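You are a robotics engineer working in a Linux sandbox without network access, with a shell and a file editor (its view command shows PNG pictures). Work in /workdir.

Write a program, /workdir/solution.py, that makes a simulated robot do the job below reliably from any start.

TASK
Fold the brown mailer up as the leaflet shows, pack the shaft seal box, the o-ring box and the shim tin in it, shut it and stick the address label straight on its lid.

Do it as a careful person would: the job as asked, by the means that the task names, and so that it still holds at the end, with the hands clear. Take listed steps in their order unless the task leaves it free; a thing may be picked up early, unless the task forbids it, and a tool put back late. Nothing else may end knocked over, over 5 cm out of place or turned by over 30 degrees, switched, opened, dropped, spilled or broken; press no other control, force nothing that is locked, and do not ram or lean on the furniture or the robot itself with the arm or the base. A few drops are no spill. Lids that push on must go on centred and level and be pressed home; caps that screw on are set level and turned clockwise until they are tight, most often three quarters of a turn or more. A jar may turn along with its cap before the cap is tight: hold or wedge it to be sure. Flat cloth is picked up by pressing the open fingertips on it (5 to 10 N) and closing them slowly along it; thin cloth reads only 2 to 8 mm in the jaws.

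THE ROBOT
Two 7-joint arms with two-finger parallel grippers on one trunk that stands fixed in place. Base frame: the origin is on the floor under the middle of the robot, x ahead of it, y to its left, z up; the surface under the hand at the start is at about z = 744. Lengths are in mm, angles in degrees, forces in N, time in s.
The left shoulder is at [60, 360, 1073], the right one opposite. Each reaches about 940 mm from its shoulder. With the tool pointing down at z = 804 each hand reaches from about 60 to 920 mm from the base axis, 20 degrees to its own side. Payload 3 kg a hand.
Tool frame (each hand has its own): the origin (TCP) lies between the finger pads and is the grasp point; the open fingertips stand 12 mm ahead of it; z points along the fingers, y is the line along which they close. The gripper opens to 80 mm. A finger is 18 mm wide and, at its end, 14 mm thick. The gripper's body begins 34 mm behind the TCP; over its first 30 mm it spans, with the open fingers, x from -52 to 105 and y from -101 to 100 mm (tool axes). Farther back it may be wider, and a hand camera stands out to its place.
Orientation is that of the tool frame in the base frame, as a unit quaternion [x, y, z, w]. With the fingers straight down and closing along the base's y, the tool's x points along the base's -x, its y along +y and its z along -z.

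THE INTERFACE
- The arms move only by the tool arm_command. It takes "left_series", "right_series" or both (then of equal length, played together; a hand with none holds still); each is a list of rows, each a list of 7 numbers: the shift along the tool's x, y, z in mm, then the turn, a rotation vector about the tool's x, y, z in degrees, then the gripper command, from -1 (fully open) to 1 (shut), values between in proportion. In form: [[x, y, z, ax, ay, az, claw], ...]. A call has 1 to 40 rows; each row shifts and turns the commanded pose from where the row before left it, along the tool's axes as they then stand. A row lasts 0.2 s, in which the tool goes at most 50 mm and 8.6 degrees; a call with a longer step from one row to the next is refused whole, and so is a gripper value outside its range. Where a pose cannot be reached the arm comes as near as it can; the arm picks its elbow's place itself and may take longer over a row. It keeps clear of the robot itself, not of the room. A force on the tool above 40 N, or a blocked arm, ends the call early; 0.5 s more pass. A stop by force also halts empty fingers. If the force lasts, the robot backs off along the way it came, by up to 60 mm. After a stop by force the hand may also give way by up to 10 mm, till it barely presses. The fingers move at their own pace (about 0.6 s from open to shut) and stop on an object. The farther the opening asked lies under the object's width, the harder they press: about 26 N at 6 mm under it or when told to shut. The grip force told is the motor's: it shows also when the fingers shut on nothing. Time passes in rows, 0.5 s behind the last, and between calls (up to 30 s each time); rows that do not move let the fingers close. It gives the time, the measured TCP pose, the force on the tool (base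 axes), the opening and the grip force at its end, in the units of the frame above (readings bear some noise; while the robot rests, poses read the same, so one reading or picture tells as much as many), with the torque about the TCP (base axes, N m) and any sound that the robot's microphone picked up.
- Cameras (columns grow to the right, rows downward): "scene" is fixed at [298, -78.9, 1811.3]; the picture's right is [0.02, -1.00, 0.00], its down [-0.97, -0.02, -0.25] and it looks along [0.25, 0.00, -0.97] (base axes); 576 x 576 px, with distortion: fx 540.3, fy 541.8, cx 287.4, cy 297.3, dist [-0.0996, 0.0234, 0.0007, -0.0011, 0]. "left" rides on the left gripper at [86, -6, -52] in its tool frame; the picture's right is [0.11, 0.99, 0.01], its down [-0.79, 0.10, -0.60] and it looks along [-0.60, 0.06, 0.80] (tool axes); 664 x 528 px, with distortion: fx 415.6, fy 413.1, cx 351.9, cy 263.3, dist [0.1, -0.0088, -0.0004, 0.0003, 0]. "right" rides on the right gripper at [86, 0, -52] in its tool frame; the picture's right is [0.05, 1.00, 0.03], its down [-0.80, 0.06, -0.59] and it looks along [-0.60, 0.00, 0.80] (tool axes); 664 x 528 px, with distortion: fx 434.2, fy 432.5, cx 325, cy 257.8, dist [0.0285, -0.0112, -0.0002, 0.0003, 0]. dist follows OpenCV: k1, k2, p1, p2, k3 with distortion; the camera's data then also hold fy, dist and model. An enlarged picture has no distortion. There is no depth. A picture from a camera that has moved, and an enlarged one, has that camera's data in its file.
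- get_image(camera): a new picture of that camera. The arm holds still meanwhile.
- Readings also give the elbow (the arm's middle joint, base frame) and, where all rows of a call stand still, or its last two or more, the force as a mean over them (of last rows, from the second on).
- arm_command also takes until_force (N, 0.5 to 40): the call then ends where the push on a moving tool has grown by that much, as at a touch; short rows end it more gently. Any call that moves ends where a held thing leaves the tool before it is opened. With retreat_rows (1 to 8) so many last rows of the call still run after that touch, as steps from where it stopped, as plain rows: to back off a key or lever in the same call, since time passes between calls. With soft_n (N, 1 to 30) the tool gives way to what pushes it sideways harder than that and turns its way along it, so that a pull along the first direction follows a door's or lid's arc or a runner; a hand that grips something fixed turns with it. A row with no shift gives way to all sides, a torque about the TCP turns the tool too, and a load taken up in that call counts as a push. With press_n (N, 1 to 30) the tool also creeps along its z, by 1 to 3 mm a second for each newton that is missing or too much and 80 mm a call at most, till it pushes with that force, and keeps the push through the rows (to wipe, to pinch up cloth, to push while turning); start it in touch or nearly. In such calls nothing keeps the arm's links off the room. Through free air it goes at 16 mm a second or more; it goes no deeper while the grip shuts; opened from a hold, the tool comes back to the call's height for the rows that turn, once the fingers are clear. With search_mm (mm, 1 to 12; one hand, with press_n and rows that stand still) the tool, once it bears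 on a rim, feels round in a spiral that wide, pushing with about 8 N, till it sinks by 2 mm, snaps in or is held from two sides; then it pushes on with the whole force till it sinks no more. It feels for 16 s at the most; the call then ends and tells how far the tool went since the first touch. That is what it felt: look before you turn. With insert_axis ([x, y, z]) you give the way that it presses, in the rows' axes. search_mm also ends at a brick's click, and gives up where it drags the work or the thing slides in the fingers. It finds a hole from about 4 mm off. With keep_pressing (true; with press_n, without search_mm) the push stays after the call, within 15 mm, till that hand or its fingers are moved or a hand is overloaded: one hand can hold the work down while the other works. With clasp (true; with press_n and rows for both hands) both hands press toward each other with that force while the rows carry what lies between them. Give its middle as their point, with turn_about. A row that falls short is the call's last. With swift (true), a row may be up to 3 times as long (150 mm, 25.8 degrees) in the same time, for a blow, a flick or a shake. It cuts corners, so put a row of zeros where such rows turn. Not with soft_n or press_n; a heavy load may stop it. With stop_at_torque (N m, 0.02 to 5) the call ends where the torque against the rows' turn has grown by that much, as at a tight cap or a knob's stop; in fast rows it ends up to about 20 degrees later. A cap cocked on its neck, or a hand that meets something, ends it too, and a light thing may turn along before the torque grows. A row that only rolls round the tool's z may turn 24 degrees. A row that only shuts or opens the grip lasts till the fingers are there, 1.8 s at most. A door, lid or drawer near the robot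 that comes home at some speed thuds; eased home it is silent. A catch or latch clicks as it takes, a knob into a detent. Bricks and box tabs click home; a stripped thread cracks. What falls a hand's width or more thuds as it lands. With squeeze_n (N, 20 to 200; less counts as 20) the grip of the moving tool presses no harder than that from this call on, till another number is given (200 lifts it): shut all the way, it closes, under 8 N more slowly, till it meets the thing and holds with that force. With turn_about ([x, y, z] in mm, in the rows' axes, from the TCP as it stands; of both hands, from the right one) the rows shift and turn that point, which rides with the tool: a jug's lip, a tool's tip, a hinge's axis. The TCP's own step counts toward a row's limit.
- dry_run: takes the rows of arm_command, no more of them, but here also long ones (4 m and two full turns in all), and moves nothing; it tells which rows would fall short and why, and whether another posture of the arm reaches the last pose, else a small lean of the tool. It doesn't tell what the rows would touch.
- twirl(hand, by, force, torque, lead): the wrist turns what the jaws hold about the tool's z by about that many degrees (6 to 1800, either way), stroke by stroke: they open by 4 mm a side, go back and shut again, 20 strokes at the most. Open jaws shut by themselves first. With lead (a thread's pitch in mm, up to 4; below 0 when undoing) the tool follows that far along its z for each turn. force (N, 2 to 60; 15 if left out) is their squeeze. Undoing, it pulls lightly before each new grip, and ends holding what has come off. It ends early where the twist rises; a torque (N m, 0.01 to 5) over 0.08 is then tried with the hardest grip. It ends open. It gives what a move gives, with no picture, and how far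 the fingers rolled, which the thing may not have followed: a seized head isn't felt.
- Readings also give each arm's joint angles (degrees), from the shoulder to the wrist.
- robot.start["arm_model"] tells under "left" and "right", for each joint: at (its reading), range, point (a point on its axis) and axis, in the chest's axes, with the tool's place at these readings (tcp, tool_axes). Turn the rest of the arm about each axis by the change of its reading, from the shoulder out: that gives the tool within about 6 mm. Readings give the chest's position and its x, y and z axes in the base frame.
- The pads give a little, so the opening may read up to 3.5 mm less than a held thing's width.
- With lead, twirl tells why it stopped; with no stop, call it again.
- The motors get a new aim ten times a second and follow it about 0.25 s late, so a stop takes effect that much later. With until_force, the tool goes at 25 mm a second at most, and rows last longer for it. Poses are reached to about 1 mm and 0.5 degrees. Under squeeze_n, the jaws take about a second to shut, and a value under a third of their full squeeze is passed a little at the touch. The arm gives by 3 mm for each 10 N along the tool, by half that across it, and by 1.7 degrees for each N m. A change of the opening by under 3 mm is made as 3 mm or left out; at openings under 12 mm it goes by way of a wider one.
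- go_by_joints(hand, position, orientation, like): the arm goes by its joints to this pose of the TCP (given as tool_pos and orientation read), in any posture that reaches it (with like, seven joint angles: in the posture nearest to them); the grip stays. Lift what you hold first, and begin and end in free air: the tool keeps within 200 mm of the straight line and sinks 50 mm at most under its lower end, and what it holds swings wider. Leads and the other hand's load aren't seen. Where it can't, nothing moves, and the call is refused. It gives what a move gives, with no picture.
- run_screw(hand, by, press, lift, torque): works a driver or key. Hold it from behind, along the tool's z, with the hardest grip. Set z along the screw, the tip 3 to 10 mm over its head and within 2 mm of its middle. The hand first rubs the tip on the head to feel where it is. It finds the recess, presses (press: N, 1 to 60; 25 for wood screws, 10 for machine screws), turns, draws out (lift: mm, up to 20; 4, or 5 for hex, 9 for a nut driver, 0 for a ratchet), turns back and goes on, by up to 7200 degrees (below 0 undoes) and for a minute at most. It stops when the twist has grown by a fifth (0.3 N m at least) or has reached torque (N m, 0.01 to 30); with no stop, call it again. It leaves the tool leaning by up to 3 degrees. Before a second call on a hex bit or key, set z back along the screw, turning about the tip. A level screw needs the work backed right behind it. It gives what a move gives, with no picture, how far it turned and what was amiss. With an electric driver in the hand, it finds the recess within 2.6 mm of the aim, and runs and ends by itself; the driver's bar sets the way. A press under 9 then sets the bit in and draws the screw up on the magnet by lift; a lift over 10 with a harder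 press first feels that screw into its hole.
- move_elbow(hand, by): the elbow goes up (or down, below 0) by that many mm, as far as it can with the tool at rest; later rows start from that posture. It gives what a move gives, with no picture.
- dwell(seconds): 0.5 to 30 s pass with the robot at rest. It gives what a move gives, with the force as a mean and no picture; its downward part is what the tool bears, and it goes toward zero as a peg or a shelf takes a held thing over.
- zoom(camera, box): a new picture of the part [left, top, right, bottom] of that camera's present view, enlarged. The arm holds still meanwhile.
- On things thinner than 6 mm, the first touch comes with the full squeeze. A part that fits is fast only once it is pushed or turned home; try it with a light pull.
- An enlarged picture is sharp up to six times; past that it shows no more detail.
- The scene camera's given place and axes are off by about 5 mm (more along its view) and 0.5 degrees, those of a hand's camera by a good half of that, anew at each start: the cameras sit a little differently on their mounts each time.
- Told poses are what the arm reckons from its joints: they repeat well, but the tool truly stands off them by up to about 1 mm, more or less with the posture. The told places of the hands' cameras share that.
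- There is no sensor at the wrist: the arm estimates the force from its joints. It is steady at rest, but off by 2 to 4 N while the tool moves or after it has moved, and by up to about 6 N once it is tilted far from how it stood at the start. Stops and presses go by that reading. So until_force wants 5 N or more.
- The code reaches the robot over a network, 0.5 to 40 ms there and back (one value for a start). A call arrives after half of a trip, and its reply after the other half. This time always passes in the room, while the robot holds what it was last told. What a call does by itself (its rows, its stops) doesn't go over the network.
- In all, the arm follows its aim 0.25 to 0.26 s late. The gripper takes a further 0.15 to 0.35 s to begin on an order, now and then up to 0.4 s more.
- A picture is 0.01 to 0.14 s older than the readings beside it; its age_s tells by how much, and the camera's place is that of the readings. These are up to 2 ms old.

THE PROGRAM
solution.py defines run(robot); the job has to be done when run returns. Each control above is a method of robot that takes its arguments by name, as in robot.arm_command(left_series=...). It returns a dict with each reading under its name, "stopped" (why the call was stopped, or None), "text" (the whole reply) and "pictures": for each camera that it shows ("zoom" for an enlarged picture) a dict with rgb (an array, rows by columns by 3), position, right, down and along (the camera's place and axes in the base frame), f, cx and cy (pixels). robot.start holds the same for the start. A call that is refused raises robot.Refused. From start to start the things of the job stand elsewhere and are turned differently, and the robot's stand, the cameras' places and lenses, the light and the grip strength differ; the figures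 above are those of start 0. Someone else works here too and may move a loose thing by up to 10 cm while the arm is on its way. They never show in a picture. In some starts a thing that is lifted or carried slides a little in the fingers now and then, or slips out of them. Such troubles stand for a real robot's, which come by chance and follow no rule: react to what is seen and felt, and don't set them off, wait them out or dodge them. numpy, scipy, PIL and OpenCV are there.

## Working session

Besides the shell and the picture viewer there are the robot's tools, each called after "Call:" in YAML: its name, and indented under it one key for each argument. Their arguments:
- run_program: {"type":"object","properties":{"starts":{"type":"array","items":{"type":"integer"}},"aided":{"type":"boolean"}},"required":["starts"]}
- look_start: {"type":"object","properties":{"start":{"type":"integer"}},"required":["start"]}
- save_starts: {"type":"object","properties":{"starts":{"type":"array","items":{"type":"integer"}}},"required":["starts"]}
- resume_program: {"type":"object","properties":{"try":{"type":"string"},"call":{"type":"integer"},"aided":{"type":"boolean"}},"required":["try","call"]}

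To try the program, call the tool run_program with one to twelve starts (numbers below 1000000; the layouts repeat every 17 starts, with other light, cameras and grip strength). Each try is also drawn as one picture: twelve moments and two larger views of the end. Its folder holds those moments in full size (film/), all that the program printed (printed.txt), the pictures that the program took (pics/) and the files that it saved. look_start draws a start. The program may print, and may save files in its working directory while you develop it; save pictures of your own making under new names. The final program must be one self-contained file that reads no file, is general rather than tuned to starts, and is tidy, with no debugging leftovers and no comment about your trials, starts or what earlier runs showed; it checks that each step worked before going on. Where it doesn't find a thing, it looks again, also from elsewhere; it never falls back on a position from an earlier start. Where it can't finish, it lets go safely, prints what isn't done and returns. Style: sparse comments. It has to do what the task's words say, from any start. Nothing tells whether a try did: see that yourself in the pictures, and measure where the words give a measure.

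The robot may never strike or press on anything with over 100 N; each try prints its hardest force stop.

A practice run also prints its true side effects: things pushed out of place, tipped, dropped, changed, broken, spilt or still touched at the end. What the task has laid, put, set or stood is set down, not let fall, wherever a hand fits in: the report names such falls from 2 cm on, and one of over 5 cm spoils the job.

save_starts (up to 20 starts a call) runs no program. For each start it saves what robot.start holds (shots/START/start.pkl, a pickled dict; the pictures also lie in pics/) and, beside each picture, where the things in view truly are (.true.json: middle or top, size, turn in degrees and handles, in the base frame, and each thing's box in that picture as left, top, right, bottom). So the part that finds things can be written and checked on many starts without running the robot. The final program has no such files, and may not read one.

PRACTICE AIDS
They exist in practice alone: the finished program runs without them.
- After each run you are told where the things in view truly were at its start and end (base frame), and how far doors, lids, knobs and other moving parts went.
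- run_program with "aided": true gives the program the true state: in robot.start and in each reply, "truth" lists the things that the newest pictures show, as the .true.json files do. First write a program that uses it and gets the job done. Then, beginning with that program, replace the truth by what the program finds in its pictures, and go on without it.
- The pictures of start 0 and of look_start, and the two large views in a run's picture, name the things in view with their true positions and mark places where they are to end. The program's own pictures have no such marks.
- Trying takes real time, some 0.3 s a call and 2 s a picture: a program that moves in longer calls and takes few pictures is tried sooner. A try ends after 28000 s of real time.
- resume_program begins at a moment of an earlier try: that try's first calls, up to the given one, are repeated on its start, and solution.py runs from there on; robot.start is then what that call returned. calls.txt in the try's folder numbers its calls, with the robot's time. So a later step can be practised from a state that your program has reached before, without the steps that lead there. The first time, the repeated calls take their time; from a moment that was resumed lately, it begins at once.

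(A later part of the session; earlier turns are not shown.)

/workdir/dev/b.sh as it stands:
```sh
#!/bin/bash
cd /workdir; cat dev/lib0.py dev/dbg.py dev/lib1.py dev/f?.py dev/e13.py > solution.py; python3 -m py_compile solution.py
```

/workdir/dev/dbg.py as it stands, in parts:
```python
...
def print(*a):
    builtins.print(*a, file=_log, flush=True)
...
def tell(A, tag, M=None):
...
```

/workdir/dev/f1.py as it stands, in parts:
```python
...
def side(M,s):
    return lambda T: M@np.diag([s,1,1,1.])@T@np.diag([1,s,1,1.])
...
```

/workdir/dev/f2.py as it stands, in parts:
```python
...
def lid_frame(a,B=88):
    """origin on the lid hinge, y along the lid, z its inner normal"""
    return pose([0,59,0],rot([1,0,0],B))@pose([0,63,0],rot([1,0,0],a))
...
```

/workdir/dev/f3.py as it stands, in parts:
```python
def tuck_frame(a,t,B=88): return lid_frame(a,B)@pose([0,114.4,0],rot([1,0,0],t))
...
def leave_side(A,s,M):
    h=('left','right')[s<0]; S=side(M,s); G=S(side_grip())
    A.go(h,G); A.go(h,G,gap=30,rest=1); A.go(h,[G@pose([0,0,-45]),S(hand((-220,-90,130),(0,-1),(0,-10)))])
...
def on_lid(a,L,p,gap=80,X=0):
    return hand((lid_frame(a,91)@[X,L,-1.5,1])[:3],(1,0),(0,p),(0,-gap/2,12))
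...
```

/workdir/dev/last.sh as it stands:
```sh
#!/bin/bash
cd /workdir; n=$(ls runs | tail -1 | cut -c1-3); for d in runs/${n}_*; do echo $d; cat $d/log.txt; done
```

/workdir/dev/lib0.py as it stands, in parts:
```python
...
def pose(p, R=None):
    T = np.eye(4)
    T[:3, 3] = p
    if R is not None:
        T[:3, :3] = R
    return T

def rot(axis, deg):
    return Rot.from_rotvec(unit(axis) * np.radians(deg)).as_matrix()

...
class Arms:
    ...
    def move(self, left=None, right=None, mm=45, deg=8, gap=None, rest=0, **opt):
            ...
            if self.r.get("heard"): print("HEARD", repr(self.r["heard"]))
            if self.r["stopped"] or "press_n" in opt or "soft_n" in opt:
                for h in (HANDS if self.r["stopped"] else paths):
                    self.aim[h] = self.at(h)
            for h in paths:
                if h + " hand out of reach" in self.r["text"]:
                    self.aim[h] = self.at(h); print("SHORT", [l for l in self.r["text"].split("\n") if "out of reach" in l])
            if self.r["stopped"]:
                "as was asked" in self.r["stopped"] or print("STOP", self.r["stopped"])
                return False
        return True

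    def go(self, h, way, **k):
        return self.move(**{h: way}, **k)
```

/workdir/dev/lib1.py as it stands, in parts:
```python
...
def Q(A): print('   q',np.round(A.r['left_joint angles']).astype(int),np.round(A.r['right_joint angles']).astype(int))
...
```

```bash
cd /workdir && cat dev/f1.py dev/f2.py
```

```text
def arc(f,a,b,step=8):
    return [f(x) for x in np.linspace(a,b,1+max(1,int(np.ceil(abs(b-a)/step))))[1:]]
def side(M,s):
    return lambda T: M@np.diag([s,1,1,1.])@T@np.diag([1,s,1,1.])
def crease_back(A,s=1):
    w,h=('right','left')[::s]
    M=true_frame(A.r); S=side(M,s)
    H=S(hand((5,-45,1.5),(-1,0),(-18,0),(9,0,12)))
    n=unit((0.34,0.94,0)); dz=0
    def back(a,d,p=3,m=0):
        q=np.array([0,59,0])+rot([1,0,0],a)@(np.array([100,223.3-59,0])+d*n)
        return S(hand(q+[0,0,dz],(n[1],-n[0]),p*n[:2],(0,-40,12-m)))
    A.move(**{h:up(H,20),w:up(back(0,7),30)},gap=80)
    A.go(h,up(H,4)); A.go(h,up(H,-7),mm=5)
    dz=feel(A,w,up(back(0,7),-1))-1+0.4
    g=lambda a:back(a,np.interp(a,[0,8,18,34],[-2,-4,-4,-6]))
    A.go(w,[back(0,7),back(0,-2)]+arc(g,0,14,2),mm=4); tell(A,'lift',M)
    for a in (19,24,29,34):
        A.go(w,arc(g,a-5,a,2),mm=6); tell(A,'lift',M)
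    A.go(w,arc(lambda a:back(a,np.interp(a,[14,34],[2,-6])),34,14,4)+[back(14,10)],mm=10); tell(A,'rest',M)
    A.go(w,[back(3.6,8,10,8),back(3.6,-1.5,10,8)],mm=5); tell(A,'in',M)
    f=lambda a:back(a,np.interp(a,[3.6,12,25,40],[-1.5,-3.5,-2,0]),np.interp(a,[3.6,20,70],[10,14,5]),8)
    A.go(w,arc(f,3.6,20,3),mm=8); tell(A,'20',M)
    A.go(w,arc(f,20,70,5),rest=3); tell(A,'top',M)
    A.go(w,arc(f,70,30,5)+[back(26,15),up(back(26,15),60)]); tell(A,'off',M)
    A.go(h,up(H,25))
def front_wall(A):
    M=true_frame(A.r)
    H=lambda p:hand((-5,98,1.5),(-1,0),(-18,p),(9,54,12))
    def scoop(y,z,p,X=55):
        return M@hand((X,y,z),(1,0),(0,-p),(0,40,12))
    def sc(a):
        r=np.interp(a,[20,45],[56,49])
        return scoop(-59-r*np.cos(np.radians(a)),r*np.sin(np.radians(a)),np.interp(a,[40,80],[28,10]))
    A.move(left=up(M@H(8),45),right=[M@hand((190,20,150),(1,0)),scoop(-135,70,28)])
    A.go('left',up(M@H(8),-4),mm=7,rest=1); tell(A,'press',M)
    A.go('right',[scoop(-135,9,28),scoop(-115,9,28)],mm=15)
    A.go('right',sc(20),mm=5)
    A.go('left',up(M@H(-0.5),-7),deg=1.5,rest=1); tell(A,'flat',M)
    A.go('right',arc(sc,20,72),rest=1); tell(A,'up',M)
    M=true_frame(A.r)
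    def grip(a, r=48, X=55, out=0):
        a=np.radians(a); d=np.array([0,-np.cos(a),np.sin(a)])
        return M@pose(np.array([X,-59,0])+r*d, axes(-d,(1,0,0))@rot([0,1,0],-out))
    A.go('right',grip(68,out=10)@pose([0,-38.5,0])); tell(A,'along',M)
    for g in (60,40,20,0):
        A.go('right',grip(68,out=10)@pose([0,-max(0,g/2-1.5),0]),gap=g)
    A.go('right',A.aim['right'],rest=2); tell(A,'pinch',M); Q(A)
    A.go('left',[up(M@H(0),100),M@hand((-230,0,150),(-1,0))]); tell(A,'free',M)
    A.go('right',arc(lambda a:grip(a,out=np.interp(a,[68,90],[10,0])),68,128), rest=2); tell(A,'over',M); Q(A)
    A.r=A.robot.dwell(seconds=6)
    A.go('right',arc(grip,128,76)); tell(A,'back',M)
    A.go('right',grip(76),gap=40,rest=3); A.go('right',grip(76,120)); tell(A,'done',M)
def flat(A):
    M=true_frame(A.r); M[2,3]=A.z0; return M
def back_wall(A):
    M=flat(A)
    H=hand((-15,-10,1.5),(0,-1),(0,0))
    def back(a,d=None):
        yaw=np.interp(a,[20,80],[20,0]); n=rot([0,0,1],-yaw)@[0,1,0]; o=np.array([n[1],-n[0],0])
        d=-np.interp(a,[20,60],[4.5,13]) if d is None else d
        q=np.array([0,59,0])+rot([1,0,0],a)@(np.array([106,221-59+d,-1.5]))
        return M@hand(q,o[:2],np.interp(a,[20,90],[12,0])*n[:2]+np.interp(a,[20,80],[4,15])*o[:2],(0,-40,12))
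    A.move(left=up(M@H,110),right=[M@hand((160,0,170),(1,0)),up(back(25,25),50)],gap=80)
    A.go('left',up(M@H,15)); A.go('left',up(M@H,-7),mm=5); tell(A,'press',M)
    M=flat(A)
    A.go('right',back(1.8,8)); A.go('right',back(1.8),mm=5); tell(A,'under',M)
    a0=1.8
    for a in (30,60,95):
        A.go('right',arc(back,a0,a,6),rest=1); tell(A,'a%d'%a,M); a0=a
    Q(A)
    A.go('right',arc(back,95,42,6)+[back(42,12),up(back(42,12),60)]); tell(A,'off',M)
def back_over(A):
    M=flat(A)
    H=hand((-190,0,1.5),(-1,0))
    def at(a,r,off=0): return np.array([0,59,0])+rot([1,0,0],a)@np.array([45,r,-off])
    def push(a,r=218): return M@hand(at(a,r),(1,0),(10,np.interp(a,[90,148],[0,32])),(0,-40,12))
    def root(a,r=56,off=1.5,p=25): return M@hand(at(a,r,off),(1,0),(5,p),(0,14,12))
    A.go('left',[up(A.aim['left'],110),up(M@H,100),up(M@H,15)]); A.go('left',up(M@H,-7),mm=5); tell(A,'press',M)
    A.go('right',[up(push(34,240),80),push(34,240),push(31,232),push(32)]); tell(A,'under',M)
    A.go('right',arc(push,32,148,5),rest=1); tell(A,'a140',M)
    A.go('right',root(143,140,p=32),mm=15); A.go('right',A.aim['right'],gap=0); tell(A,'shut',M)
    A.go('right',[root(133,64,3,30),root(133)],mm=15,rest=1); tell(A,'root',M)
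    a0=133
    for a in (140,145,150,155):
        A.go('right',arc(root,a0,a,4),rest=1); tell(A,'a%d'%a,M); a0=a
    A.r=A.robot.dwell(seconds=8); tell(A,'held',M)
    A.go('right',arc(root,a0,133,5)+[root(133,64,3,30),root(130,140,p=32),root(125,215,p=32)],mm=15); tell(A,'out',M)
    A.go('right',arc(lambda a:root(a,215,p=np.interp(a,[80,125],[10,32])),125,80)); tell(A,'off',M)
    A.go('right',[up(A.aim['right'],60)]); A.go('left',up(M@H,100)); tell(A,'off',M)
def wall_frame(t,a):
    """x along the crease, y up the wall, z its inner normal"""
    u=np.array([0,t*np.cos(np.radians(a)),np.sin(np.radians(a))]); n=np.array([0,-t*u[2],t*u[1]])
    return np.array([0,59.*t,0]),u,n
def ear_pose(t,a,e,r=40,h=36,off=0):
    o,u,n=wall_frame(t,a); X=np.array([1.,0,0]); c,s=np.cos(np.radians(e)),np.sin(np.radians(e))
    d=c*X+s*n; m=s*X-c*n
    if t<0: R=hand((0,0,0),(0,-1),(5,-np.interp(e,[0,90],[90-a,0])))[:3,:3]
    else:
        yaw=np.radians(np.interp(e,[0,75,150],[0,90,100])); cam=np.array([np.cos(yaw),-np.sin(yaw)])
        R=hand((0,0,0),cam,np.interp(e,[0,50,100,150],[25,20,24,28])*cam+[np.interp(e,[0,40,90,150],[0,8,10,13]),0])[:3,:3]
    p=o+89.7*X+r*d+h*u+m*(1.5+off+9*abs(m@R[:,0])+7*abs(m@R[:,1]))
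    return pose(p-R@[0,47,12],R)
def wall_grip(X,a=87,r=49,out=20):
    o,u,n=wall_frame(-1,a)
    return pose(o+[X,0,0]+r*u,axes(-u,(np.sign(X),0,0))@rot([0,1,0],-out))

def take_front(A,s,X=-60,F=75):
    h=('left','right')[s<0]; M=flat(A); S=side(M,s)
    A.go(h,[up(A.aim[h],max(0,A.z0+150-A.aim[h][2,3])),S(hand((-150,-90,160),(-1,0))),S(wall_grip(X,F,110))],gap=40)
    A.go(h,S(wall_grip(X,F))); A.go(h,A.aim[h],gap=0,rest=2)
    return M
def hold_front(A,s,M,X=-60,F=75,to=87):
    h=('left','right')[s<0]; S=side(M,s)
    A.go(h,arc(lambda a:S(wall_grip(X,a)),F,to)+[up(S(wall_grip(X,to)),-4)],mm=5,rest=1); tell(A,'held',M)
def leave_front(A,s,M,X=-60,F=75,to=87):
    h=('left','right')[s<0]; S=side(M,s)
    A.go(h,arc(lambda a:S(wall_grip(X,a)),to,F+1)); A.go(h,A.aim[h],gap=40,rest=1); A.go(h,[S(wall_grip(X,F,110)),S(hand((-200,-90,160),(-1,-1)))]); tell(A,'free',M)
def carry(A,s,M,G):
    h=('left','right')[s<0]; T=G@inv(M)@A.aim[h]
    A.go(h,[up(A.aim[h],3),up(T,3),T],mm=12,deg=3)
def ear(A,s,M,t,a):
    w=('right','left')[s<0]; S=side(M,s)
    f=lambda e,**k:S(ear_pose(t,a,e,**k))
    o=lambda d,z:pose(M[:3,0]*s*d+[0,0,z])
    A.go(w,[o(30,100)@f(0,off=32),o(20,0)@f(0,off=32),f(0,off=28)],gap=80)
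    A.go(w,arc(f,0,153,10),mm=12,rest=12)
    A.go(w,arc(f,150,75,12)+[o(20,0)@f(75),o(50,80)@f(75)]); tell(A,'off',M)
def side_up(A,s,M,X=-60,foot=-226,F=87):
    w,h=('right','left')[::s]; S=side(M,s); G=wall_grip(X,F)
    def sc(x,z,lean): return S(hand((x,-10,z),(0,-1),(lean,-np.interp(z,[10,80],[0,12])),(0,-40,12)))
    def f(a):
        r=np.interp(a,[8,45,90],[121,114,110])
        return sc(93+r*np.cos(np.radians(a)),r*np.sin(np.radians(a)),np.interp(a,[20,90],[25,15]))
    tilt=pose([foot,0,0],rot([0,1,0],-np.degrees(38/(226-foot))))@pose([-foot,0,0])
    A.move(**{h:S(tilt@G),w:sc(245,110,25)},gap={h:0,w:80}); tell(A,'lifted',M)
    A.go(w,[sc(245,10,25),sc(216,10,25)],mm=25); tell(A,'under',M)
    A.go(h,up(S(G),-4),mm=6,rest=1); tell(A,'down',M); a0=5
    for a in (30,60,90,100):
        A.go(w,arc(f,a0,a),rest=1); tell(A,'a%d'%a,M); a0=a
    Q(A)
    A.go(w,A.aim[w],rest=12)
    A.go(w,arc(f,100,40)+[up(f(40),70)]); tell(A,'off',M)
def roll(A,s,M):
    w,h=('right','left')[::s]; S=side(M,s)
    def tip(p,n,lean):
        R=hand((0,0,0),(0,-1),(lean,-16))[:3,:3]
        return S(pose(p+n*(1.5+7*abs(n@R[:,1]))-R@[0,37,12],R))
    def f(a):
        c,sn=np.cos(np.radians(a)),np.sin(np.radians(a))
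        return tip(np.array([93+112*c,-10,112*sn]),np.array([sn,0,-c]),10)
    def g(p):
        c,sn=np.cos(np.radians(p)),np.sin(np.radians(p)); r=np.interp(p,[0,90,180],[42,44,40])
        o=np.array([93-6.6*np.sin(np.radians(p/2)),-10,63.2+6.6*np.cos(np.radians(p/2))])
        return tip(o+r*np.array([-sn,0,c]),np.array([c,0,sn]),np.interp(p,[30,130],[10,0]))
    A.go(w,[pose(M[:3,0]*s*15+[0,0,70])@f(40),pose(M[:3,0]*s*15)@f(40)],gap=60); tell(A,'behind',M)
    A.go(w,arc(f,40,90),rest=1); tell(A,'up',M); a0=0
    for a in (90,150):
        A.go(w,arc(g,a0,a,10),rest=1); tell(A,'p%d'%a,M); a0=a
    T=lambda gp,z=23.5,x=84.9:S(hand((x+gp/2,-20,z),(0,-1),(0,-4)))
    A.go(w,[T(60,x=68),T(60,x=78)],mm=5,deg=5); tell(A,'x',M)
    for gp in (44,28):
        A.go(w,T(gp,x=78),gap=gp); tell(A,'near',M)
    for k in range(3):
        A.go(w,T(10),gap=0,rest=4); tell(A,'pinch',M)
        A.go(w,T(10,15),mm=4,rest=2); tell(A,'press',M)
        A.go(w,T(14,15),gap=15,rest=4); tell(A,'loose',M)
        if A.r.get('heard'): break
    A.go(w,T(12,28)); A.go(w,T(12,28),gap=40); A.go(w,T(12,120)); tell(A,'open',M)
def lid_frame(a,B=88):
    """origin on the lid hinge, y along the lid, z its inner normal"""
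    return pose([0,59,0],rot([1,0,0],B))@pose([0,63,0],rot([1,0,0],a))
def lid_back(A,s,M,to=-35):
    w=('right','left')[s<0]; S=side(M,s)
    f=lambda a:S(hand((lid_frame(a)@[55,145,1.5,1])[:3],(0,-1),(5,0),(-9,0,12)))
    A.go(w,[up(f(22),50),f(22)],gap=20)
    A.go(w,arc(f,22,to),rest=8); tell(A,'lidback',M)
    A.go(w,arc(f,to,5)+[S(hand((200,-20,210)))]); tell(A,'off',M)
```

```bash
cd /workdir && cat dev/f3.py dev/e13.py dev/model.py
```

```text
def tuck_frame(a,t,B=88): return lid_frame(a,B)@pose([0,114.4,0],rot([1,0,0],t))
def tuck_grip(a,t,r=44,B=88):
    T=tuck_frame(a,t,B)
    return pose((T@[45,r,0,1])[:3],axes(-T[:3,1],(1,0,0)))
def bend_tuck(A,s,M,a0=-12,first=True):
    w=('right','left')[s<0]; S=side(M,s); g=lambda *a,**k:S(tuck_grip(*a,**k))
    f=lambda a:g(a,np.interp(a,[-115,-70,a0],[142,92,0]),B=np.interp(a,[a0-20,a0],[86,88]))
    if first:
        A.go(w,[S(hand((160,0,290),(1,0))),g(a0,0,90)],gap=40); relax(A,w)
        A.go(w,g(a0,0)); A.go(w,A.aim[w],gap=0,rest=2); tell(A,'pinch',M); Q(A)
        A.go(w,arc(f,a0,-110))
    A.go(w,f(-115),rest=35); tell(A,'held',M); Q(A)
    A.go(w,arc(f,-115,-65)); A.go(w,A.aim[w],gap=50,rest=1); tell(A,'open',M)
    A.go(w,A.aim[w]@pose([0,0,-60])); tell(A,'off',M)
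def wing_pose(a,e,off=0,L=62):
    F=lid_frame(a); c,sn=np.cos(np.radians(e)),np.sin(np.radians(e))
    R=hand((0,0,0),(0,-1),(np.interp(e,[70,160],[40,15]),-14))[:3,:3]
    k=np.interp(e,[50,80],[1,0]); r=41+12*k; m=1.5+off
    p=(F@[82.3+r*c+m*sn,L,r*sn-m*c,1])[:3]+k*14*(R@unit([0,-12,42]))
    return pose(p-R@[0,14,12],R)
def wing(A,s,M,a,to=160,hold=30):
    w=('right','left')[s<0]; S=side(M,s); f=lambda e:S(wing_pose(a+np.interp(e,[0,20,90,160],[0,5,0,-8]),e))
    o=lambda d,z:pose(M[:3,0]*s*d+[0,0,z])
    A.go(w,[o(40,110)@f(0)],gap=0); relax(A,w); A.go(w,[o(18,0)@f(0)]); A.go(w,f(0),mm=8); e0=0
    for e in (30,70,120,to):
        A.go(w,arc(f,e0,e,10),rest=1); tell(A,'e%d'%e,M); e0=e
    Q(A); A.go(w,A.aim[w],rest=hold); tell(A,'held',M)
    A.go(w,arc(f,to,80,12)+[o(25,0)@f(80),o(60,60)@f(80)]); tell(A,'off',M)
def side_grip(z=40): return hand((-89.7,-33,z),(0,-1),(0,-20))
def take_side(A,s):
    h=('left','right')[s<0]; M=flat(A); S=side(M,s); G=S(side_grip())
    A.go(h,[up(A.aim[h],max(0,A.z0+190-A.aim[h][2,3])),G@pose([0,0,-140])],gap=40); relax(A,h)
    A.go(h,G); A.go(h,G,gap=0,rest=2); A.go(h,up(G,-4),rest=1); tell(A,'side',M)
    return M
def leave_side(A,s,M):
    h=('left','right')[s<0]; S=side(M,s); G=S(side_grip())
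    A.go(h,G); A.go(h,G,gap=30,rest=1); A.go(h,[G@pose([0,0,-45]),S(hand((-220,-90,130),(0,-1),(0,-10)))])
def lid_push(a,L=105,p=0,X=40,gap=80,off=0):
    return hand((lid_frame(a)@[X,L,-1.5-off,1])[:3],(1,0),(0,p),(0,-gap/2,12))
def pack(A):
    h='left'
    for name,X,Y in (('o-ring box',29,6),('shaft seal box',-26,28),('shim tin',-27,-23)):
        t=TH[name]; M=flat(A); top=t['foot_top_z'][1]
        n={'o-ring box':180,'shaft seal box':90,'shim tin':1}[name]; yaw=(t['yaw']+n/2)%n-n/2
        G=hand((*t['centre'][:2],top-9),-rot([0,0,1],yaw)[:2,0])
        A.go(h,[up(A.aim[h],max(0,A.z0+230-A.aim[h][2,3])),up(G,200),up(G,20)],gap=80); A.go(h,G,mm=10); A.go(h,G,gap=0,rest=5,squeeze_n=20); tell(A,'grip',M)
        P=M@hand((X,Y,22),(0,-1)); g=A.r[h+'_grip_width']
        A.go(h,[up(G,200),up(P,190),up(P,15)],mm=35); A.go(h,P,mm=6,rest=1); tell(A,'in',M)
        A.go(h,P,gap=g+8,rest=3,squeeze_n=200); A.go(h,up(P,190)); tell(A,'out',M)
def raise_lid(A,s,M,a0):
    w=('right','left')[s<0]; S=side(M,s)
    f=lambda a,off=0:S(lid_push(a,106,np.interp(a,[-70,-25,10],[30,10,-10]),off=off+np.interp(a,[-70,0],[4,0])))
    o=lambda d,z:pose(M[:3,1]*d+[0,0,z])
    A.go(w,[up(A.aim[w],60),o(20,110)@f(a0)],gap=80); relax(A,w); A.go(w,o(20,-2)@f(a0)); A.go(w,f(a0),mm=8); Q(A)
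    for a in (-45,-20,6):
        A.go(w,arc(f,a0,a,5),rest=1); tell(A,'a%d'%a,M); a0=a
def on_lid(a,L,p,gap=80,X=0):
    return hand((lid_frame(a,91)@[X,L,-1.5,1])[:3],(1,0),(0,p),(0,-gap/2,12))
def straddle(a,t,L=67,d=35):
    """rear fingertip on the lid, front fingertip on the flap"""
    c=(tuck_frame(a,t,91)@[0,d,-1.5,1]-lid_frame(a,91)@[0,L,-1.5,1])[:3]
    gap=np.linalg.norm(c); p=np.degrees(np.arctan2(c[2],-c[1]))
    return on_lid(a,L,p,gap),gap,p
def shut(A,s,M,t0=78):
    w=('right','left')[s<0]; S=side(M,s); L=67
    T,g,p=straddle(52,t0); print(g,p)
    f=lambda a:S(on_lid(a,L,np.interp(a,[3,20,35,52],[-2,-15,-15,p]))); a0=3
    A.go(w,S(on_lid(0,105,-2,X=40)),rest=10); A.go(w,[S(on_lid(-3,105,0)),S(on_lid(-3,76,0))]); tell(A,'down',M)
    leave_side(A,1,M); tell(A,'left',M)
    A.go(w,f(3),mm=3)
    for a in (10,20,35,52):
        A.go(w,arc(f,a0,a,3),rest=1); tell(A,'a%d'%a,M); a0=a
    A.go(w,S(on_lid(52,L,p,g)),gap=g,mm=4,rest=2); tell(A,'seat',M)
    for t in (90,101,112):
        T,g,p=straddle(52,t); A.go(w,S(T),gap=g,mm=3,rest=2); tell(A,'t%d'%t,M)
    for a in (58,63,68):
        T,g,p=straddle(a,112); A.go(w,S(T),mm=4,deg=2,rest=1); tell(A,'a%d'%a,M)
    Q(A); print(g,p)
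    for g in (58,70): A.go(w,S(on_lid(68,L,p,g)),gap=g,mm=4,rest=1)
    tell(A,'open',M)
    f=lambda a:S(on_lid(a,L,np.interp(a,[68,74,90],[p,0,3]),70)); a0=68
    for a in (80,88,92,96):
        A.go(w,arc(f,a0,a,3),rest=1); tell(A,'a%d'%a,M); a0=a
    A.go(w,up(A.aim[w],40),mm=8); tell(A,'off',M); A.go(w,up(A.aim[w],100),rest=30); tell(A,'off',M)

def run(robot):
    A = Arms(robot); A.z0=745.8
    M=pose([500,50,A.z0],rot([0,0,1],-90))
    shut(A,1,M)
import sys, pickle, numpy as np, cv2
sys.path.insert(0,'/workdir/dev')
from lib0 import *
from scipy.spatial import ConvexHull
def sym(half): return half+[(-x,y) for x,y in half[::-1]]
def panels():
    P={'base':(None,None,None,sym([(93,-59),(93,59)])),
       'front':('base',(0,-59),(0,-1),sym([(4,-111.3),(9.5,-116),(11,-121.5),(90,-121.5),(90,-59)])),
       'back':('base',(0,59),(0,1),sym([(90,59),(90,122)])),
       'lid':('back',(0,122),(0,1),sym([(82.3,122),(82.3,236.4)])),
       'tuck':('lid',(0,236.4),(0,1),sym([(77,236.4),(77,271),(75.3,279),(70.6,286.2),(63.4,291),(55,292.6)]))}
    ear=[(89.7,62),(140,62),(143.7,66),(143.7,104),(119,117.5),(89.7,119.5)]
    for s,n in ((1,'R'),(-1,'L')):
        f=lambda pts,t=1:[(s*x,t*y) for x,y in pts]
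        P['fear'+n]=('front',(s*89.7,0),(s,0),f(ear,-1)); P['bear'+n]=('back',(s*89.7,0),(s,0),f(ear))
        P['wing'+n]=('lid',(s*82.3,0),(s,0),f([(82.3,124.5),(90,125.6),(100,130),(109,136.5),(118,146),(126,156.5),(135.3,172),(135.3,210.5),(82.3,229.7)]))
        P['outer'+n]=('base',(s*93,0),(s,0),f([(93,-59),(99,-60.3),(156.2,-60.3),(156.2,60.3),(99,60.3),(93,59)]))
        P['top'+n]=('outer'+n,(s*156.2,0),(s,0),f([(156.2,-56.4),(162.8,-56),(162.8,56),(156.2,56.4)]))
        P['inner'+n]=('top'+n,(s*162.8,0),(s,0),f([(162.8,-56),(222.8,-53),(222.8,53),(162.8,56)]))
    return P
PANELS=panels()
def frames(ang):
    T={}
    for n,(par,p,d,_) in PANELS.items():
        if par is None: T[n]=np.eye(4); continue
        R=rot(np.cross([*d,0],[0,0,1]),ang.get(n,0)); q=np.array([*p,0.])
        T[n]=T[par]@pose(q-R@q,R)
    return T
def samples(poly,e=2.5,g=6):
    poly=np.array(poly,float); out=[]
    for a,b in zip(poly,np.roll(poly,-1,0)):
        n=max(1,int(np.linalg.norm(b-a)/e)); out+=list(a+(b-a)*np.arange(n)[:,None]/n)
    lo,hi=poly.min(0),poly.max(0)
    for x in np.arange(lo[0]+g/2,hi[0],g):
        for y in np.arange(lo[1]+g/2,hi[1],g):
            if cv2.pointPolygonTest(poly.astype(np.float32),(float(x),float(y)),False)>0: out.append((x,y))
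    out=np.array(out); return np.c_[out,np.zeros(len(out)),np.ones(len(out))]
SAMP={n:samples(v[3]) for n,v in PANELS.items()}
class Part:
    def __init__(s,pts):
        s.v=np.array(pts,float); h=ConvexHull(s.v); s.eq=np.unique(np.round(h.equations,5),axis=0); s.tri=h.simplices; s.n=h.equations[:,:3]
        dirs=np.array([unit((a,b,c)) for a in (-1,0,1) for b in (-1,0,1) for c in (-1,0,1) if (a,b,c)!=(0,0,0)])
        s.eq=np.vstack([s.eq,np.c_[dirs,-(s.v@dirs.T).max(0)]]).astype(np.float32)
        E={tuple(sorted((t[i],t[(i+1)%3]))) for t in s.tri for i in range(3)}
        s.pts=np.vstack([np.linspace(s.v[a],s.v[b],2+int(np.linalg.norm(s.v[a]-s.v[b])/10)) for a,b in E]); s.pts=np.c_[s.pts,np.ones(len(s.pts))]
        s.c=s.v.mean(0); s.rad=np.linalg.norm(s.v-s.c,axis=1).max()
    def sdf(s,P): return (P@s.eq.T).max(1)
def box(x,y,z): return [(a,b,c) for a in x for b in y for c in z]
FING=Part(box((-9,9),(0,14),(12,))+box((-10.5,10.5),(0,26),(-30,-36)))
cyl=lambda r,z0,z1,c=(0,0):[(c[0]+r*np.cos(a),c[1]+r*np.sin(a),z) for a in np.arange(10)*np.pi/5 for z in (z0,z1)]
BODY={'body':Part(box((-20,20),(-101,101),(-34,))+box((-27,27),(-103,103),(-75,))+box((-31,31),(-90,90),(-100,))),
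      'bbox':Part(box((-52,-28),(-18,18),(-44,-84))),
      'cam':Part([(x,y,z) for x,z in ((74,-58),(104,-40),(92,-85),(120,-66)) for y in (-20,20)]),
      'brk':Part(box((28,),(-5,5),(-92,-104))+box((95,),(-5,5),(-62,-74))),
      'l7':Part(cyl(45,-100,-165))}
def parts(T,gap):
    out={k:(T,p) for k,p in BODY.items()}
    out['f+']=(T@pose([0,gap/2,0]),FING); out['f-']=(T@pose([0,-gap/2,0],rot([0,0,1],180)),FING)
    return out
def clear(T,gap,ang,lim=15):
    F=frames(ang); out=[]
    for k,(Tp,p) in parts(T,gap).items():
        Ti=inv(Tp)
        for n in PANELS:
            Q=SAMP[n]@(Ti@F[n]).T; d=p.sdf(Q); i=d.argmin()
            if d[i]-1.5<lim: out.append((round(float(d[i]-1.5),1),k,n))
        z=(p.v@Tp[2,:3]+Tp[2,3]).min()+1.5
        if z<lim: out.append((round(float(z),1),k,'table'))
    return sorted(out)
def brief(c,n=5): return ' '.join('%s/%s=%.0f'%(k,p,d) for d,k,p in c[:n])
S14=pickle.load(open('/workdir/shots/14/start.pkl','rb'))
class Chain:
    def __init__(s,h):
        m=S14['arm_model'][h]; s.at=np.array(m['at']); s.lim=np.array(m['range']); s.p=np.array(m['point'])+[0,0,1073.1]; s.a=np.array([unit(a) for a in m['axis']])
        s.T=pose(np.array(m['tcp'])+[0,0,1073.1],np.array(m['tool_axes']).T); s.h=h
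    def fk(s,q):
        T=np.eye(4); P=[];A=[]
        Rs=Rot.from_rotvec(s.a*np.radians(q-s.at)[:,None]).as_matrix()
        for i in range(7):
            P.append(T[:3,:3]@s.p[i]+T[:3,3]); A.append(T[:3,:3]@s.a[i]); T=T@pose(s.p[i]-Rs[i]@s.p[i],Rs[i])
        return T@s.T,np.array(P),np.array(A)
    def ik(s,G,q0=None,pull=0.1,n=80):
        nom=np.array([25,10,10,120,0,60,0.]); q=nom.copy() if q0 is None else np.array(q0,float)
        w=np.array([.3,.3,1,.3,.5,.3,.1])
        for it in range(n):
            T,P,A=s.fk(q); e=np.r_[(G[:3,3]-T[:3,3])/300,Rot.from_matrix(G[:3,:3]@T[:3,:3].T).as_rotvec()]
            J=np.vstack([np.cross(A,T[:3,3]-P).T/300,A.T]); Ji=J.T@np.linalg.inv(J@J.T+1e-3*np.eye(6))
            g=np.radians(w*(nom-q)+4*(np.maximum(0,s.lim[:,0]+25-q)-np.maximum(0,q-s.lim[:,1]+25)))
            dq=np.degrees(Ji@e+(np.eye(7)-Ji@J)@g*(pull if it<n-8 else 0)); q=np.clip(q+dq*min(1,20/np.abs(dq).max()),s.lim[:,0],s.lim[:,1])
        return q,np.linalg.norm(e)*300
    def balls(s,q):
        T,P,A=s.fk(q); z=T[:3,2]; j7=T[:3,3]-207*z; fa=unit(np.sign(A[4]@(P[4]-P[3]))*A[4])
        segs=[(P[1],P[2],68),(P[2],P[3],68),(P[3],P[4]-384*fa,68),(P[4]-384*fa,P[4],62),(P[4]-30*A[5],P[4]+30*A[5],62),(j7-35*z,j7+45*z,50)]
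        return np.vstack([np.c_[np.linspace(a,b,6),np.full(6,r)] for a,b,r in segs])
CH={h:Chain(h) for h in HANDS}
def pair(TL,gL,TR,gR,M=None):
    a,b=parts(TL,gL),parts(TR,gR); best=(1e9,)
    for k,(Ta,pa) in a.items():
        for n,(Tb,pb) in b.items():
            D=inv(Tb)@Ta; d=min(pb.sdf(pa.pts@D.T).min(),pa.sdf(pb.pts@inv(D).T).min())
            best=min(best,(float(d),k,n))
    s='hands %s/%s=%.0f'%(best[1],best[2],best[0])
    if M is not None:
        (ql,el),(qr,er)=CH['left'].ik(M@TL),CH['right'].ik(M@TR)
        A,B=CH['left'].balls(ql),CH['right'].balls(qr)
        d=(np.linalg.norm(A[:,None,:3]-B[None,:,:3],axis=2)-A[:,None,3]-B[None,:,3]).min()
        for balls,ps in ((A,b),(B,a)):
            for Tp,p in ps.values(): d=min(d,(p.sdf(np.c_[balls[:,:3],np.ones(len(balls))]@inv(M@Tp).T)-balls[:,3]).min())
        s+=' arms=%.0f qL%s%s qR%s%s'%(d,ql.round().astype(int),'!%.0f'%el if el>1 else '',qr.round().astype(int),'!%.0f'%er if er>1 else '')
    return s
def draw(ang,hands,views=((0,-90),(0,-10),(-80,-15)),size=380,span=560,c=(30,20,70)):
    F=frames(ang); tris=[]
    for T,g in hands:
        for k,(Tp,p) in parts(T,g).items():
            V=p.v@Tp[:3,:3].T+Tp[:3,3]; tris+=[(V[t],(90,90,90) if k in('cam','bbox','brk') else (235,235,235)) for t in p.tri]
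    for n,v in PANELS.items():
        V=np.array(v[3]); tris.append(((np.c_[V,0*V[:,0],1+0*V[:,0]]@F[n].T)[:,:3],(80,160,210)))
    ims=[]; U,W=np.meshgrid(np.arange(size),np.arange(size))
    for az,el in views:
        R=rot([0,0,1],-az)@rot([1,0,0],el); r,f,u=R.T; im=np.full((size,size,3),150,np.uint8); zb=np.full((size,size),1e9); k=size/span
        for V,col in tris:
            Q=np.c_[(V-c)@r*k+size/2,-(V-c)@u*k+size/2,(V-c)@f*k]; n=np.cross(Q,np.roll(Q,-1,0)).sum(0)
            if abs(n[2])<1e-3*np.linalg.norm(n)+1e-9: continue
            m=np.zeros((size,size),np.uint8); cv2.fillPoly(m,[np.round(Q[:,:2]).astype(np.int32)],1)
            if len(V)>3: cv2.polylines(m,[np.round(Q[:,:2]).astype(np.int32)],True,2)
            z=np.clip((n@Q[0]-n[0]*U-n[1]*W)/n[2],Q[:,2].min(),Q[:,2].max()); ok=(m>0)&(z<zb); zb[ok]=z[ok]
            im[ok]=np.array(col)*(0.55+0.45*abs(unit(n)@unit([.3,.5,1]))); im[ok&(m==2)]=0
        ims.append(im)
    return np.hstack(ims)
def hand(p,cam=(0,-1),lean=(0,0),c=(0,0,12)):
    R=axes((0,0,-1),(*cam,0)); a=np.hypot(*lean)
    if a: R=rot([-lean[1],lean[0],0],a)@R
    return pose(np.array(p,float)-R@c,R)
M0=pose([480,0,745],rot([0,0,1],-90))
def armgap(ql,qr):
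    ql,qr=np.array(ql,float),np.array(qr,float)
    A,B=CH['left'].balls(ql),CH['right'].balls(qr); a,b=parts(CH['left'].fk(ql)[0],80),parts(CH['right'].fk(qr)[0],80)
    D=(np.linalg.norm(A[:,None,:3]-B[None,:,:3],axis=2)-A[:,None,3]-B[None,:,3]); i,j=np.unravel_index(D.argmin(),D.shape); out=[(round(D.min()),i//6,j//6)]
    for balls,ps in ((A,b),(B,a)):
        for k,(Tp,p) in ps.items():
            d=(p.sdf(np.c_[balls[:,:3],np.ones(len(balls))]@inv(Tp).T)-balls[:,3]); out.append((round(d.min()),k,d.argmin()//6))
    return sorted(out,key=lambda x:x[0])[:2]
```

```bash
cd /workdir && python3 - <<'E'
s=open('dev/f3.py').read()
s=s.replace("""    A.go(w,S(on_lid(0,105,-2,X=40)),rest=10); A.go(w,[S(on_lid(-3,105,0)),S(on_lid(-3,76,0))]); tell(A,'down',M)
    leave_side(A,1,M); tell(A,'left',M)
""","""    A.go(w,S(on_lid(3,105,-2,X=40)),rest=15)
    leave_side(A,1,M); tell(A,'left',M)
    A.go(w,[S(on_lid(-3,105,0)),S(on_lid(-3,76,0))]); tell(A,'down',M)
""")
open('dev/f3.py','w').write(s)
s=open('dev/lib0.py').read()
s=s.replace("""                "as was asked" in self.r["stopped"] or print("STOP", self.r["stopped"])
""","""                if "as was asked" not in self.r["stopped"]:
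                    print("STOP", self.r["stopped"])
                    if not getattr(self,"lenient",0): raise SystemExit
""")
open('dev/lib0.py','w').write(s)
E
dev/b.sh
```

```text
(no output)
```

Call:
resume_program:
  try: "054_start14"
  call: 225
  aided: true

```text
start 14: the program ran to its end; ended at 538 s after 20 calls; force stops 1, the hardest at 47 N; side effects: so mailer lid is still touched; so mailer flap is still touched; picture: runs/057_start14/film.png
truly, at the start (base frame, mm): brown mailer middle [509.0, -57.0, 746.0], turned -81.0 degrees; shaft seal box middle [648.0, 323.0, 754.0], turned 12.0 degrees; brown mailer inside top [512.0, -56.0, 747.0], turned -81.0 degrees; o-ring box middle [796.0, 110.0, 752.0], turned 170.0 degrees; shim tin middle [636.0, 228.0, 753.0], turned 161.0 degrees; address label middle [618.0, -300.0, 819.0], turned -106.0 degrees; label feeder middle [656.0, -311.0, 782.0], turned -106.0 degrees; brown mailer right inner wall middle [539.0, -249.0, 746.0], turned to 0.0 degrees (shut 90.0, open 0.0); brown mailer right wall top middle [533.0, -215.0, 746.0], turned to 0.0 degrees (shut 90.0, open 0.0); brown mailer right outer wall middle [528.0, -180.0, 746.0], turned to -0.0 degrees (shut 90.0, open 0.0); brown mailer right back ear middle [615.0, -158.0, 746.0], turned to 0.0 degrees (shut 90.0, open 0.0); brown mailer right front ear middle [439.0, -186.0, 746.0], turned to -0.0 degrees (shut 90.0, open 0.0); brown mailer right lid wing middle [703.0, -133.0, 746.0], turned to 0.0 degrees (shut 90.0, open 0.0); brown mailer back wall middle [598.0, -43.0, 746.0], turned to -0.0 degrees (shut 90.0, open 0.0); brown mailer left inner wall middle [478.0, 135.0, 746.0], turned to 0.0 degrees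 (shut 90.0, open 0.0); brown mailer front wall middle [419.0, -71.0, 746.0], turned to 0.0 degrees (shut 90.0, open 0.0)
truly, at the end (base frame, mm): brown mailer middle [478.0, 52.0, 749.0], turned -91.0 degrees; shaft seal box middle [511.0, 78.0, 758.0], turned -1.0 degrees; brown mailer inside top [482.0, 52.0, 750.0], turned -91.0 degrees; o-ring box middle [487.0, 22.0, 758.0], turned 179.0 degrees; shim tin middle [459.0, 80.0, 759.0], turned 160.0 degrees; address label middle [618.0, -300.0, 819.0], turned -106.0 degrees; brown mailer tuck flap middle [445.0, 52.0, 884.0], turned to 82.8 degrees (shut 90.0, open 0.0); brown mailer lid middle [504.0, 51.0, 854.0], turned to 41.5 degrees (shut 90.0, open 0.0); brown mailer left lid wing middle [487.0, 135.0, 840.0], turned to 87.7 degrees (shut 90.0, open 0.0); brown mailer right lid wing middle [484.0, -30.0, 840.0], turned to 91.1 degrees (shut 90.0, open 0.0); brown mailer front wall middle [420.0, 53.0, 783.0], turned to 89.2 degrees (shut 90.0, open 0.0); brown mailer left wall top middle [482.0, 142.0, 812.0], turned to 90.2 degrees (shut 90.0, open 0.0); brown mailer right wall top middle [480.0, -38.0, 812.0], turned to 79.8 degrees (shut 90.0, open 0.0); brown mailer back wall middle [538.0, 51.0, 777.0], turned to 89.9 degrees (shut 90.0, open 0.0); brown mailer left inner wall middle [481.0, 138.0, 781.0], turned to 89.2 degrees (shut 90.0, open 0.0); brown mailer left front ear middle [447.0, 142.0, 781.0], turned to 89.5 degrees (shut 90.0, open 0.0)
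truly, parts that move: brown mailer right inner wall turns from 90 (shut) to 0 (open) degrees: 0 at the start, 0 to 99.4 on the way, 99.4 at the end; brown mailer right wall top turns from 90 (shut) to 0 (open) degrees: 0 at the start, 0 to 79.9 on the way, 79.8 at the end; brown mailer right outer wall turns from 90 (shut) to 0 (open) degrees: -0 at the start, -0 to 89.6 on the way, 89.6 at the end; brown mailer right back ear turns from 90 (shut) to 0 (open) degrees: 0 at the start, 0 to 89.5 on the way, 89.5 at the end; brown mailer right front ear turns from 90 (shut) to 0 (open) degrees: -0 at the start, -0 to -0 on the way, -0 at the end; brown mailer right lid wing turns from 90 (shut) to 0 (open) degrees: 0 at the start, 0 to 91.2 on the way, 91.1 at the end; brown mailer back wall turns from 90 (shut) to 0 (open) degrees: -0 at the start, -0 to 91.2 on the way, 89.9 at the end; brown mailer left inner wall turns from 90 (shut) to 0 (open) degrees: 0 at the start, 0 to 89.3 on the way, 89.2 at the end
```

```bash
cd /workdir && dev/last.sh
```

```text
runs/057_start14
66.38503953773052 4.7507370655044365
left t515 M[496 48 746] y-92 t0 | l[-220.5 -90. 130.4] f[0 -2 0] g30 r[40.7 12.4 166.1] f[1 -1 0] g80 | F=90 B=91 tuck=78 Ro=90 Rt=80 Ri=99 eRB=90 wL=87 wR=91
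down t516 M[496 49 746] y-91 t0 | l[-220.1 -90. 130.2] f[-1 0 0] g30 r[-0. 22.4 139. ] f[-2 -1 0] g80 | F=90 B=91 lid=-5 tuck=88 Lt=90 Li=89 Rt=80 Ri=99 wL=87 wR=91
a10 t519 M[496 49 746] y-91 t0 | l[-220.1 -90.1 130.2] f[0 0 -1] g30 r[0.1 7.2 126.8] f[-2 -1 8] g80 | F=90 B=91 lid=6 tuck=91 Lt=90 Li=89 Rt=80 Ri=99 wL=87 wR=91
a20 t520 M[496 49 746] y-91 t0 | l[-220.2 -90.1 130.2] f[0 0 -1] g30 r[-0.6 -3.5 119.4] f[-2 -1 7] g80 | F=90 B=91 lid=16 tuck=89 Lt=90 Li=89 Rt=80 Ri=99 wL=87 wR=91
a35 t522 M[495 49 746] y-91 t0 | l[-220.1 -90.1 130.3] f[0 0 -1] g30 r[-0.4 -18.9 110.3] f[-1 -3 6] g80 | F=90 B=90 lid=31 tuck=80 Lt=90 Li=89 Rt=80 Ri=99 wL=87 wR=91
a52 t524 M[490 50 746] y-91 t0 | l[-220. -90.1 130.3] f[0 -1 -1] g30 r[-0.5 -30.4 114.9] f[1 2 13] g80 | F=90 B=91 lid=36 tuck=70 Lt=90 Li=89 Rt=80 Ri=99 wL=88 wR=91
seat t526 M[480 51 746] y-91 t0 | l[-220.1 -90.3 130.4] f[0 -1 -1] g30 r[-1.5 -23.7 120.1] f[1 2 24] g68 | F=90 B=91 lid=26 tuck=89 Lt=90 Li=89 Rt=80 Ri=99 wL=88 wR=91
t90 t527 M[480 51 747] y-91 t2 | l[-220.1 -90.4 130.4] f[0 -1 -1] g30 r[-1.7 -23.4 116.5] f[3 -3 22] g68 | F=90 B=90 lid=31 tuck=90 Lt=90 Li=89 Rt=80 Ri=99 wL=88 wR=91
t101 t528 M[481 51 753] y-91 t7 | l[-220.1 -90.2 130.4] f[0 -1 -1] g30 r[-1.4 -19.9 112.5] f[0 -1 19] g67 | F=90 B=90 lid=39 tuck=91 Lt=90 Li=89 Rt=80 Ri=99 wL=88 wR=91
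t112 t530 M[481 51 754] y-91 t8 | l[-220.1 -90.3 130.4] f[0 -1 -1] g30 r[-1.3 -16.8 111.5] f[-1 1 19] g63 | F=90 B=90 lid=42 tuck=94 Lt=90 Li=89 Rt=80 Ri=99 wL=88 wR=91
a58 t532 M[481 51 755] y-91 t9 | l[-220.1 -90.3 130.4] f[0 -2 0] g30 r[-1.7 -20.4 104.4] f[-1 0 20] g63 | F=90 B=90 lid=48 tuck=95 Lt=90 Li=89 Rt=80 Ri=99 wL=88 wR=91
a63 t533 M[482 51 757] y-91 t11 | l[-220.1 -90.3 130.4] f[0 -2 0] g30 r[-1.5 -22.1 97.2] f[0 0 20] g63 | F=90 B=90 lid=56 tuck=95 Lt=90 Li=89 Rt=80 Ri=99 wL=88 wR=91
a68 t534 M[481 52 754] y-91 t8 | l[-220. -90.3 130.4] f[0 -2 0] g30 r[-1.7 -25.2 91. ] f[0 -3 22] g63 | F=91 B=87 lid=60 tuck=95 Lt=90 Li=89 Rt=80 Ri=99 wL=88 wR=91
   q [ -1 -13  19 170   4  13  13] [ 28  25  18 126 -68  26  14]
49.6407181814011 -23.0481628064923
open t537 M[481 51 748] y-91 t2 | l[-220.2 -90.2 130.3] f[0 -2 0] g30 r[-1.1 -34.4 81.1] f[-3 -1 12] g72 | F=85 B=85 lid=64 tuck=85 Lt=90 Li=89 Rt=80 Ri=99 wL=88 wR=91
STOP stopped in row 6 (right hand): the force on the tool passed its limit at 47 N (the readings are from after the stop); the commanded pose is now the measured one
```

View /workdir/runs/057_start14/film.png

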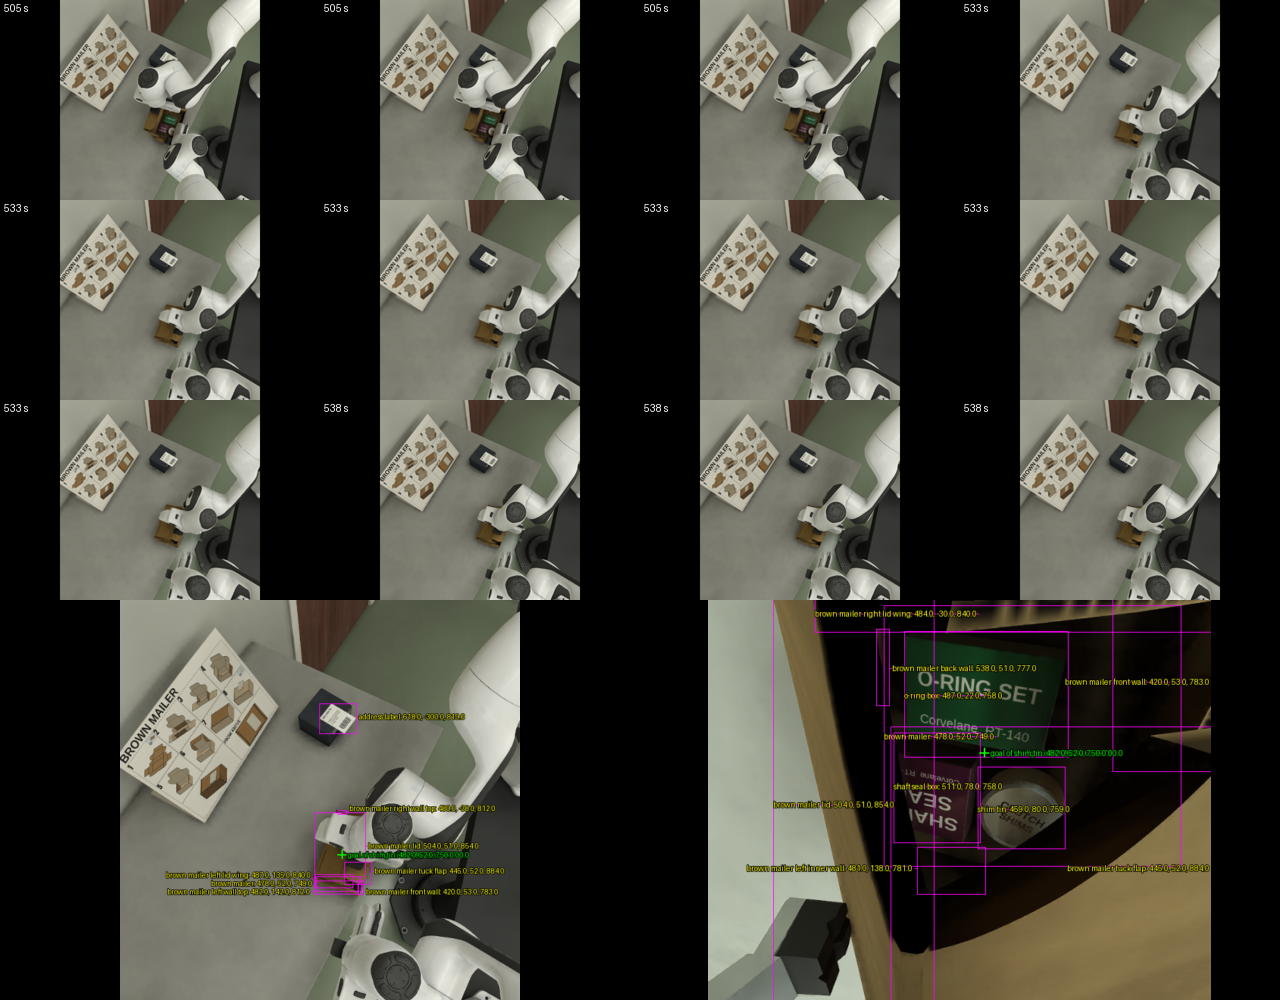

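```bash
cd /workdir && cat >> dev/f3.py <<'E'
def nip_pose(a,t,X=40,L=73,d=38):
    c=(tuck_frame(a,t,91)@[0,d,-1.5,1]-lid_frame(a,91)@[0,L,-1.5,1])[:3]
    gap=np.linalg.norm(c); p=np.degrees(np.arctan2(c[2],-c[1]))
    if t>130: p=(180-t)/2-a-1+np.interp(t,[130,160],[p-((180-t)/2-a-1),0])
    return on_lid(a,L,p,gap,X),gap,p
def nip(A,s,M,a=0,t0=78):
    w=('right','left')[s<0]; S=side(M,s)
    T,g,p=nip_pose(a,t0); print(g,p)
    A.go(w,[S(on_lid(a,100,10,X=40)),S(on_lid(a,73,p,X=40))]); tell(A,'down',M); Q(A)
    for t in (t0,92,106,120,135,150,165):
        T,g,p=nip_pose(a,t); A.go(w,S(T),gap=g,mm=5,rest=1); tell(A,'t%d'%t,M)
    for hold in (5,10,30):
        A.go(w,S(nip_pose(a,176)[0]),gap=6,rest=2); A.r=A.robot.dwell(seconds=hold); A.go(w,A.aim[w]); tell(A,'held',M)
        for t in (150,120,95,80):
            T,g,p=nip_pose(a,t); A.go(w,S(T),gap=g,mm=8,rest=1)
        tell(A,'rest',M); A.r=A.robot.dwell(seconds=10);A.go(w,A.aim[w]); tell(A,'rest',M)
        if hold==30: break
        for t in (100,120,135,150,165):
            T,g,p=nip_pose(a,t); A.go(w,S(T),gap=g,mm=5,rest=1)
E
cat > dev/e13.py <<'E'

def run(robot):
    A = Arms(robot); A.z0=745.8
    M=pose([497,49,A.z0],rot([0,0,1],-91))
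    nip(A,1,M)
E
dev/b.sh
```

```text
(no output)
```

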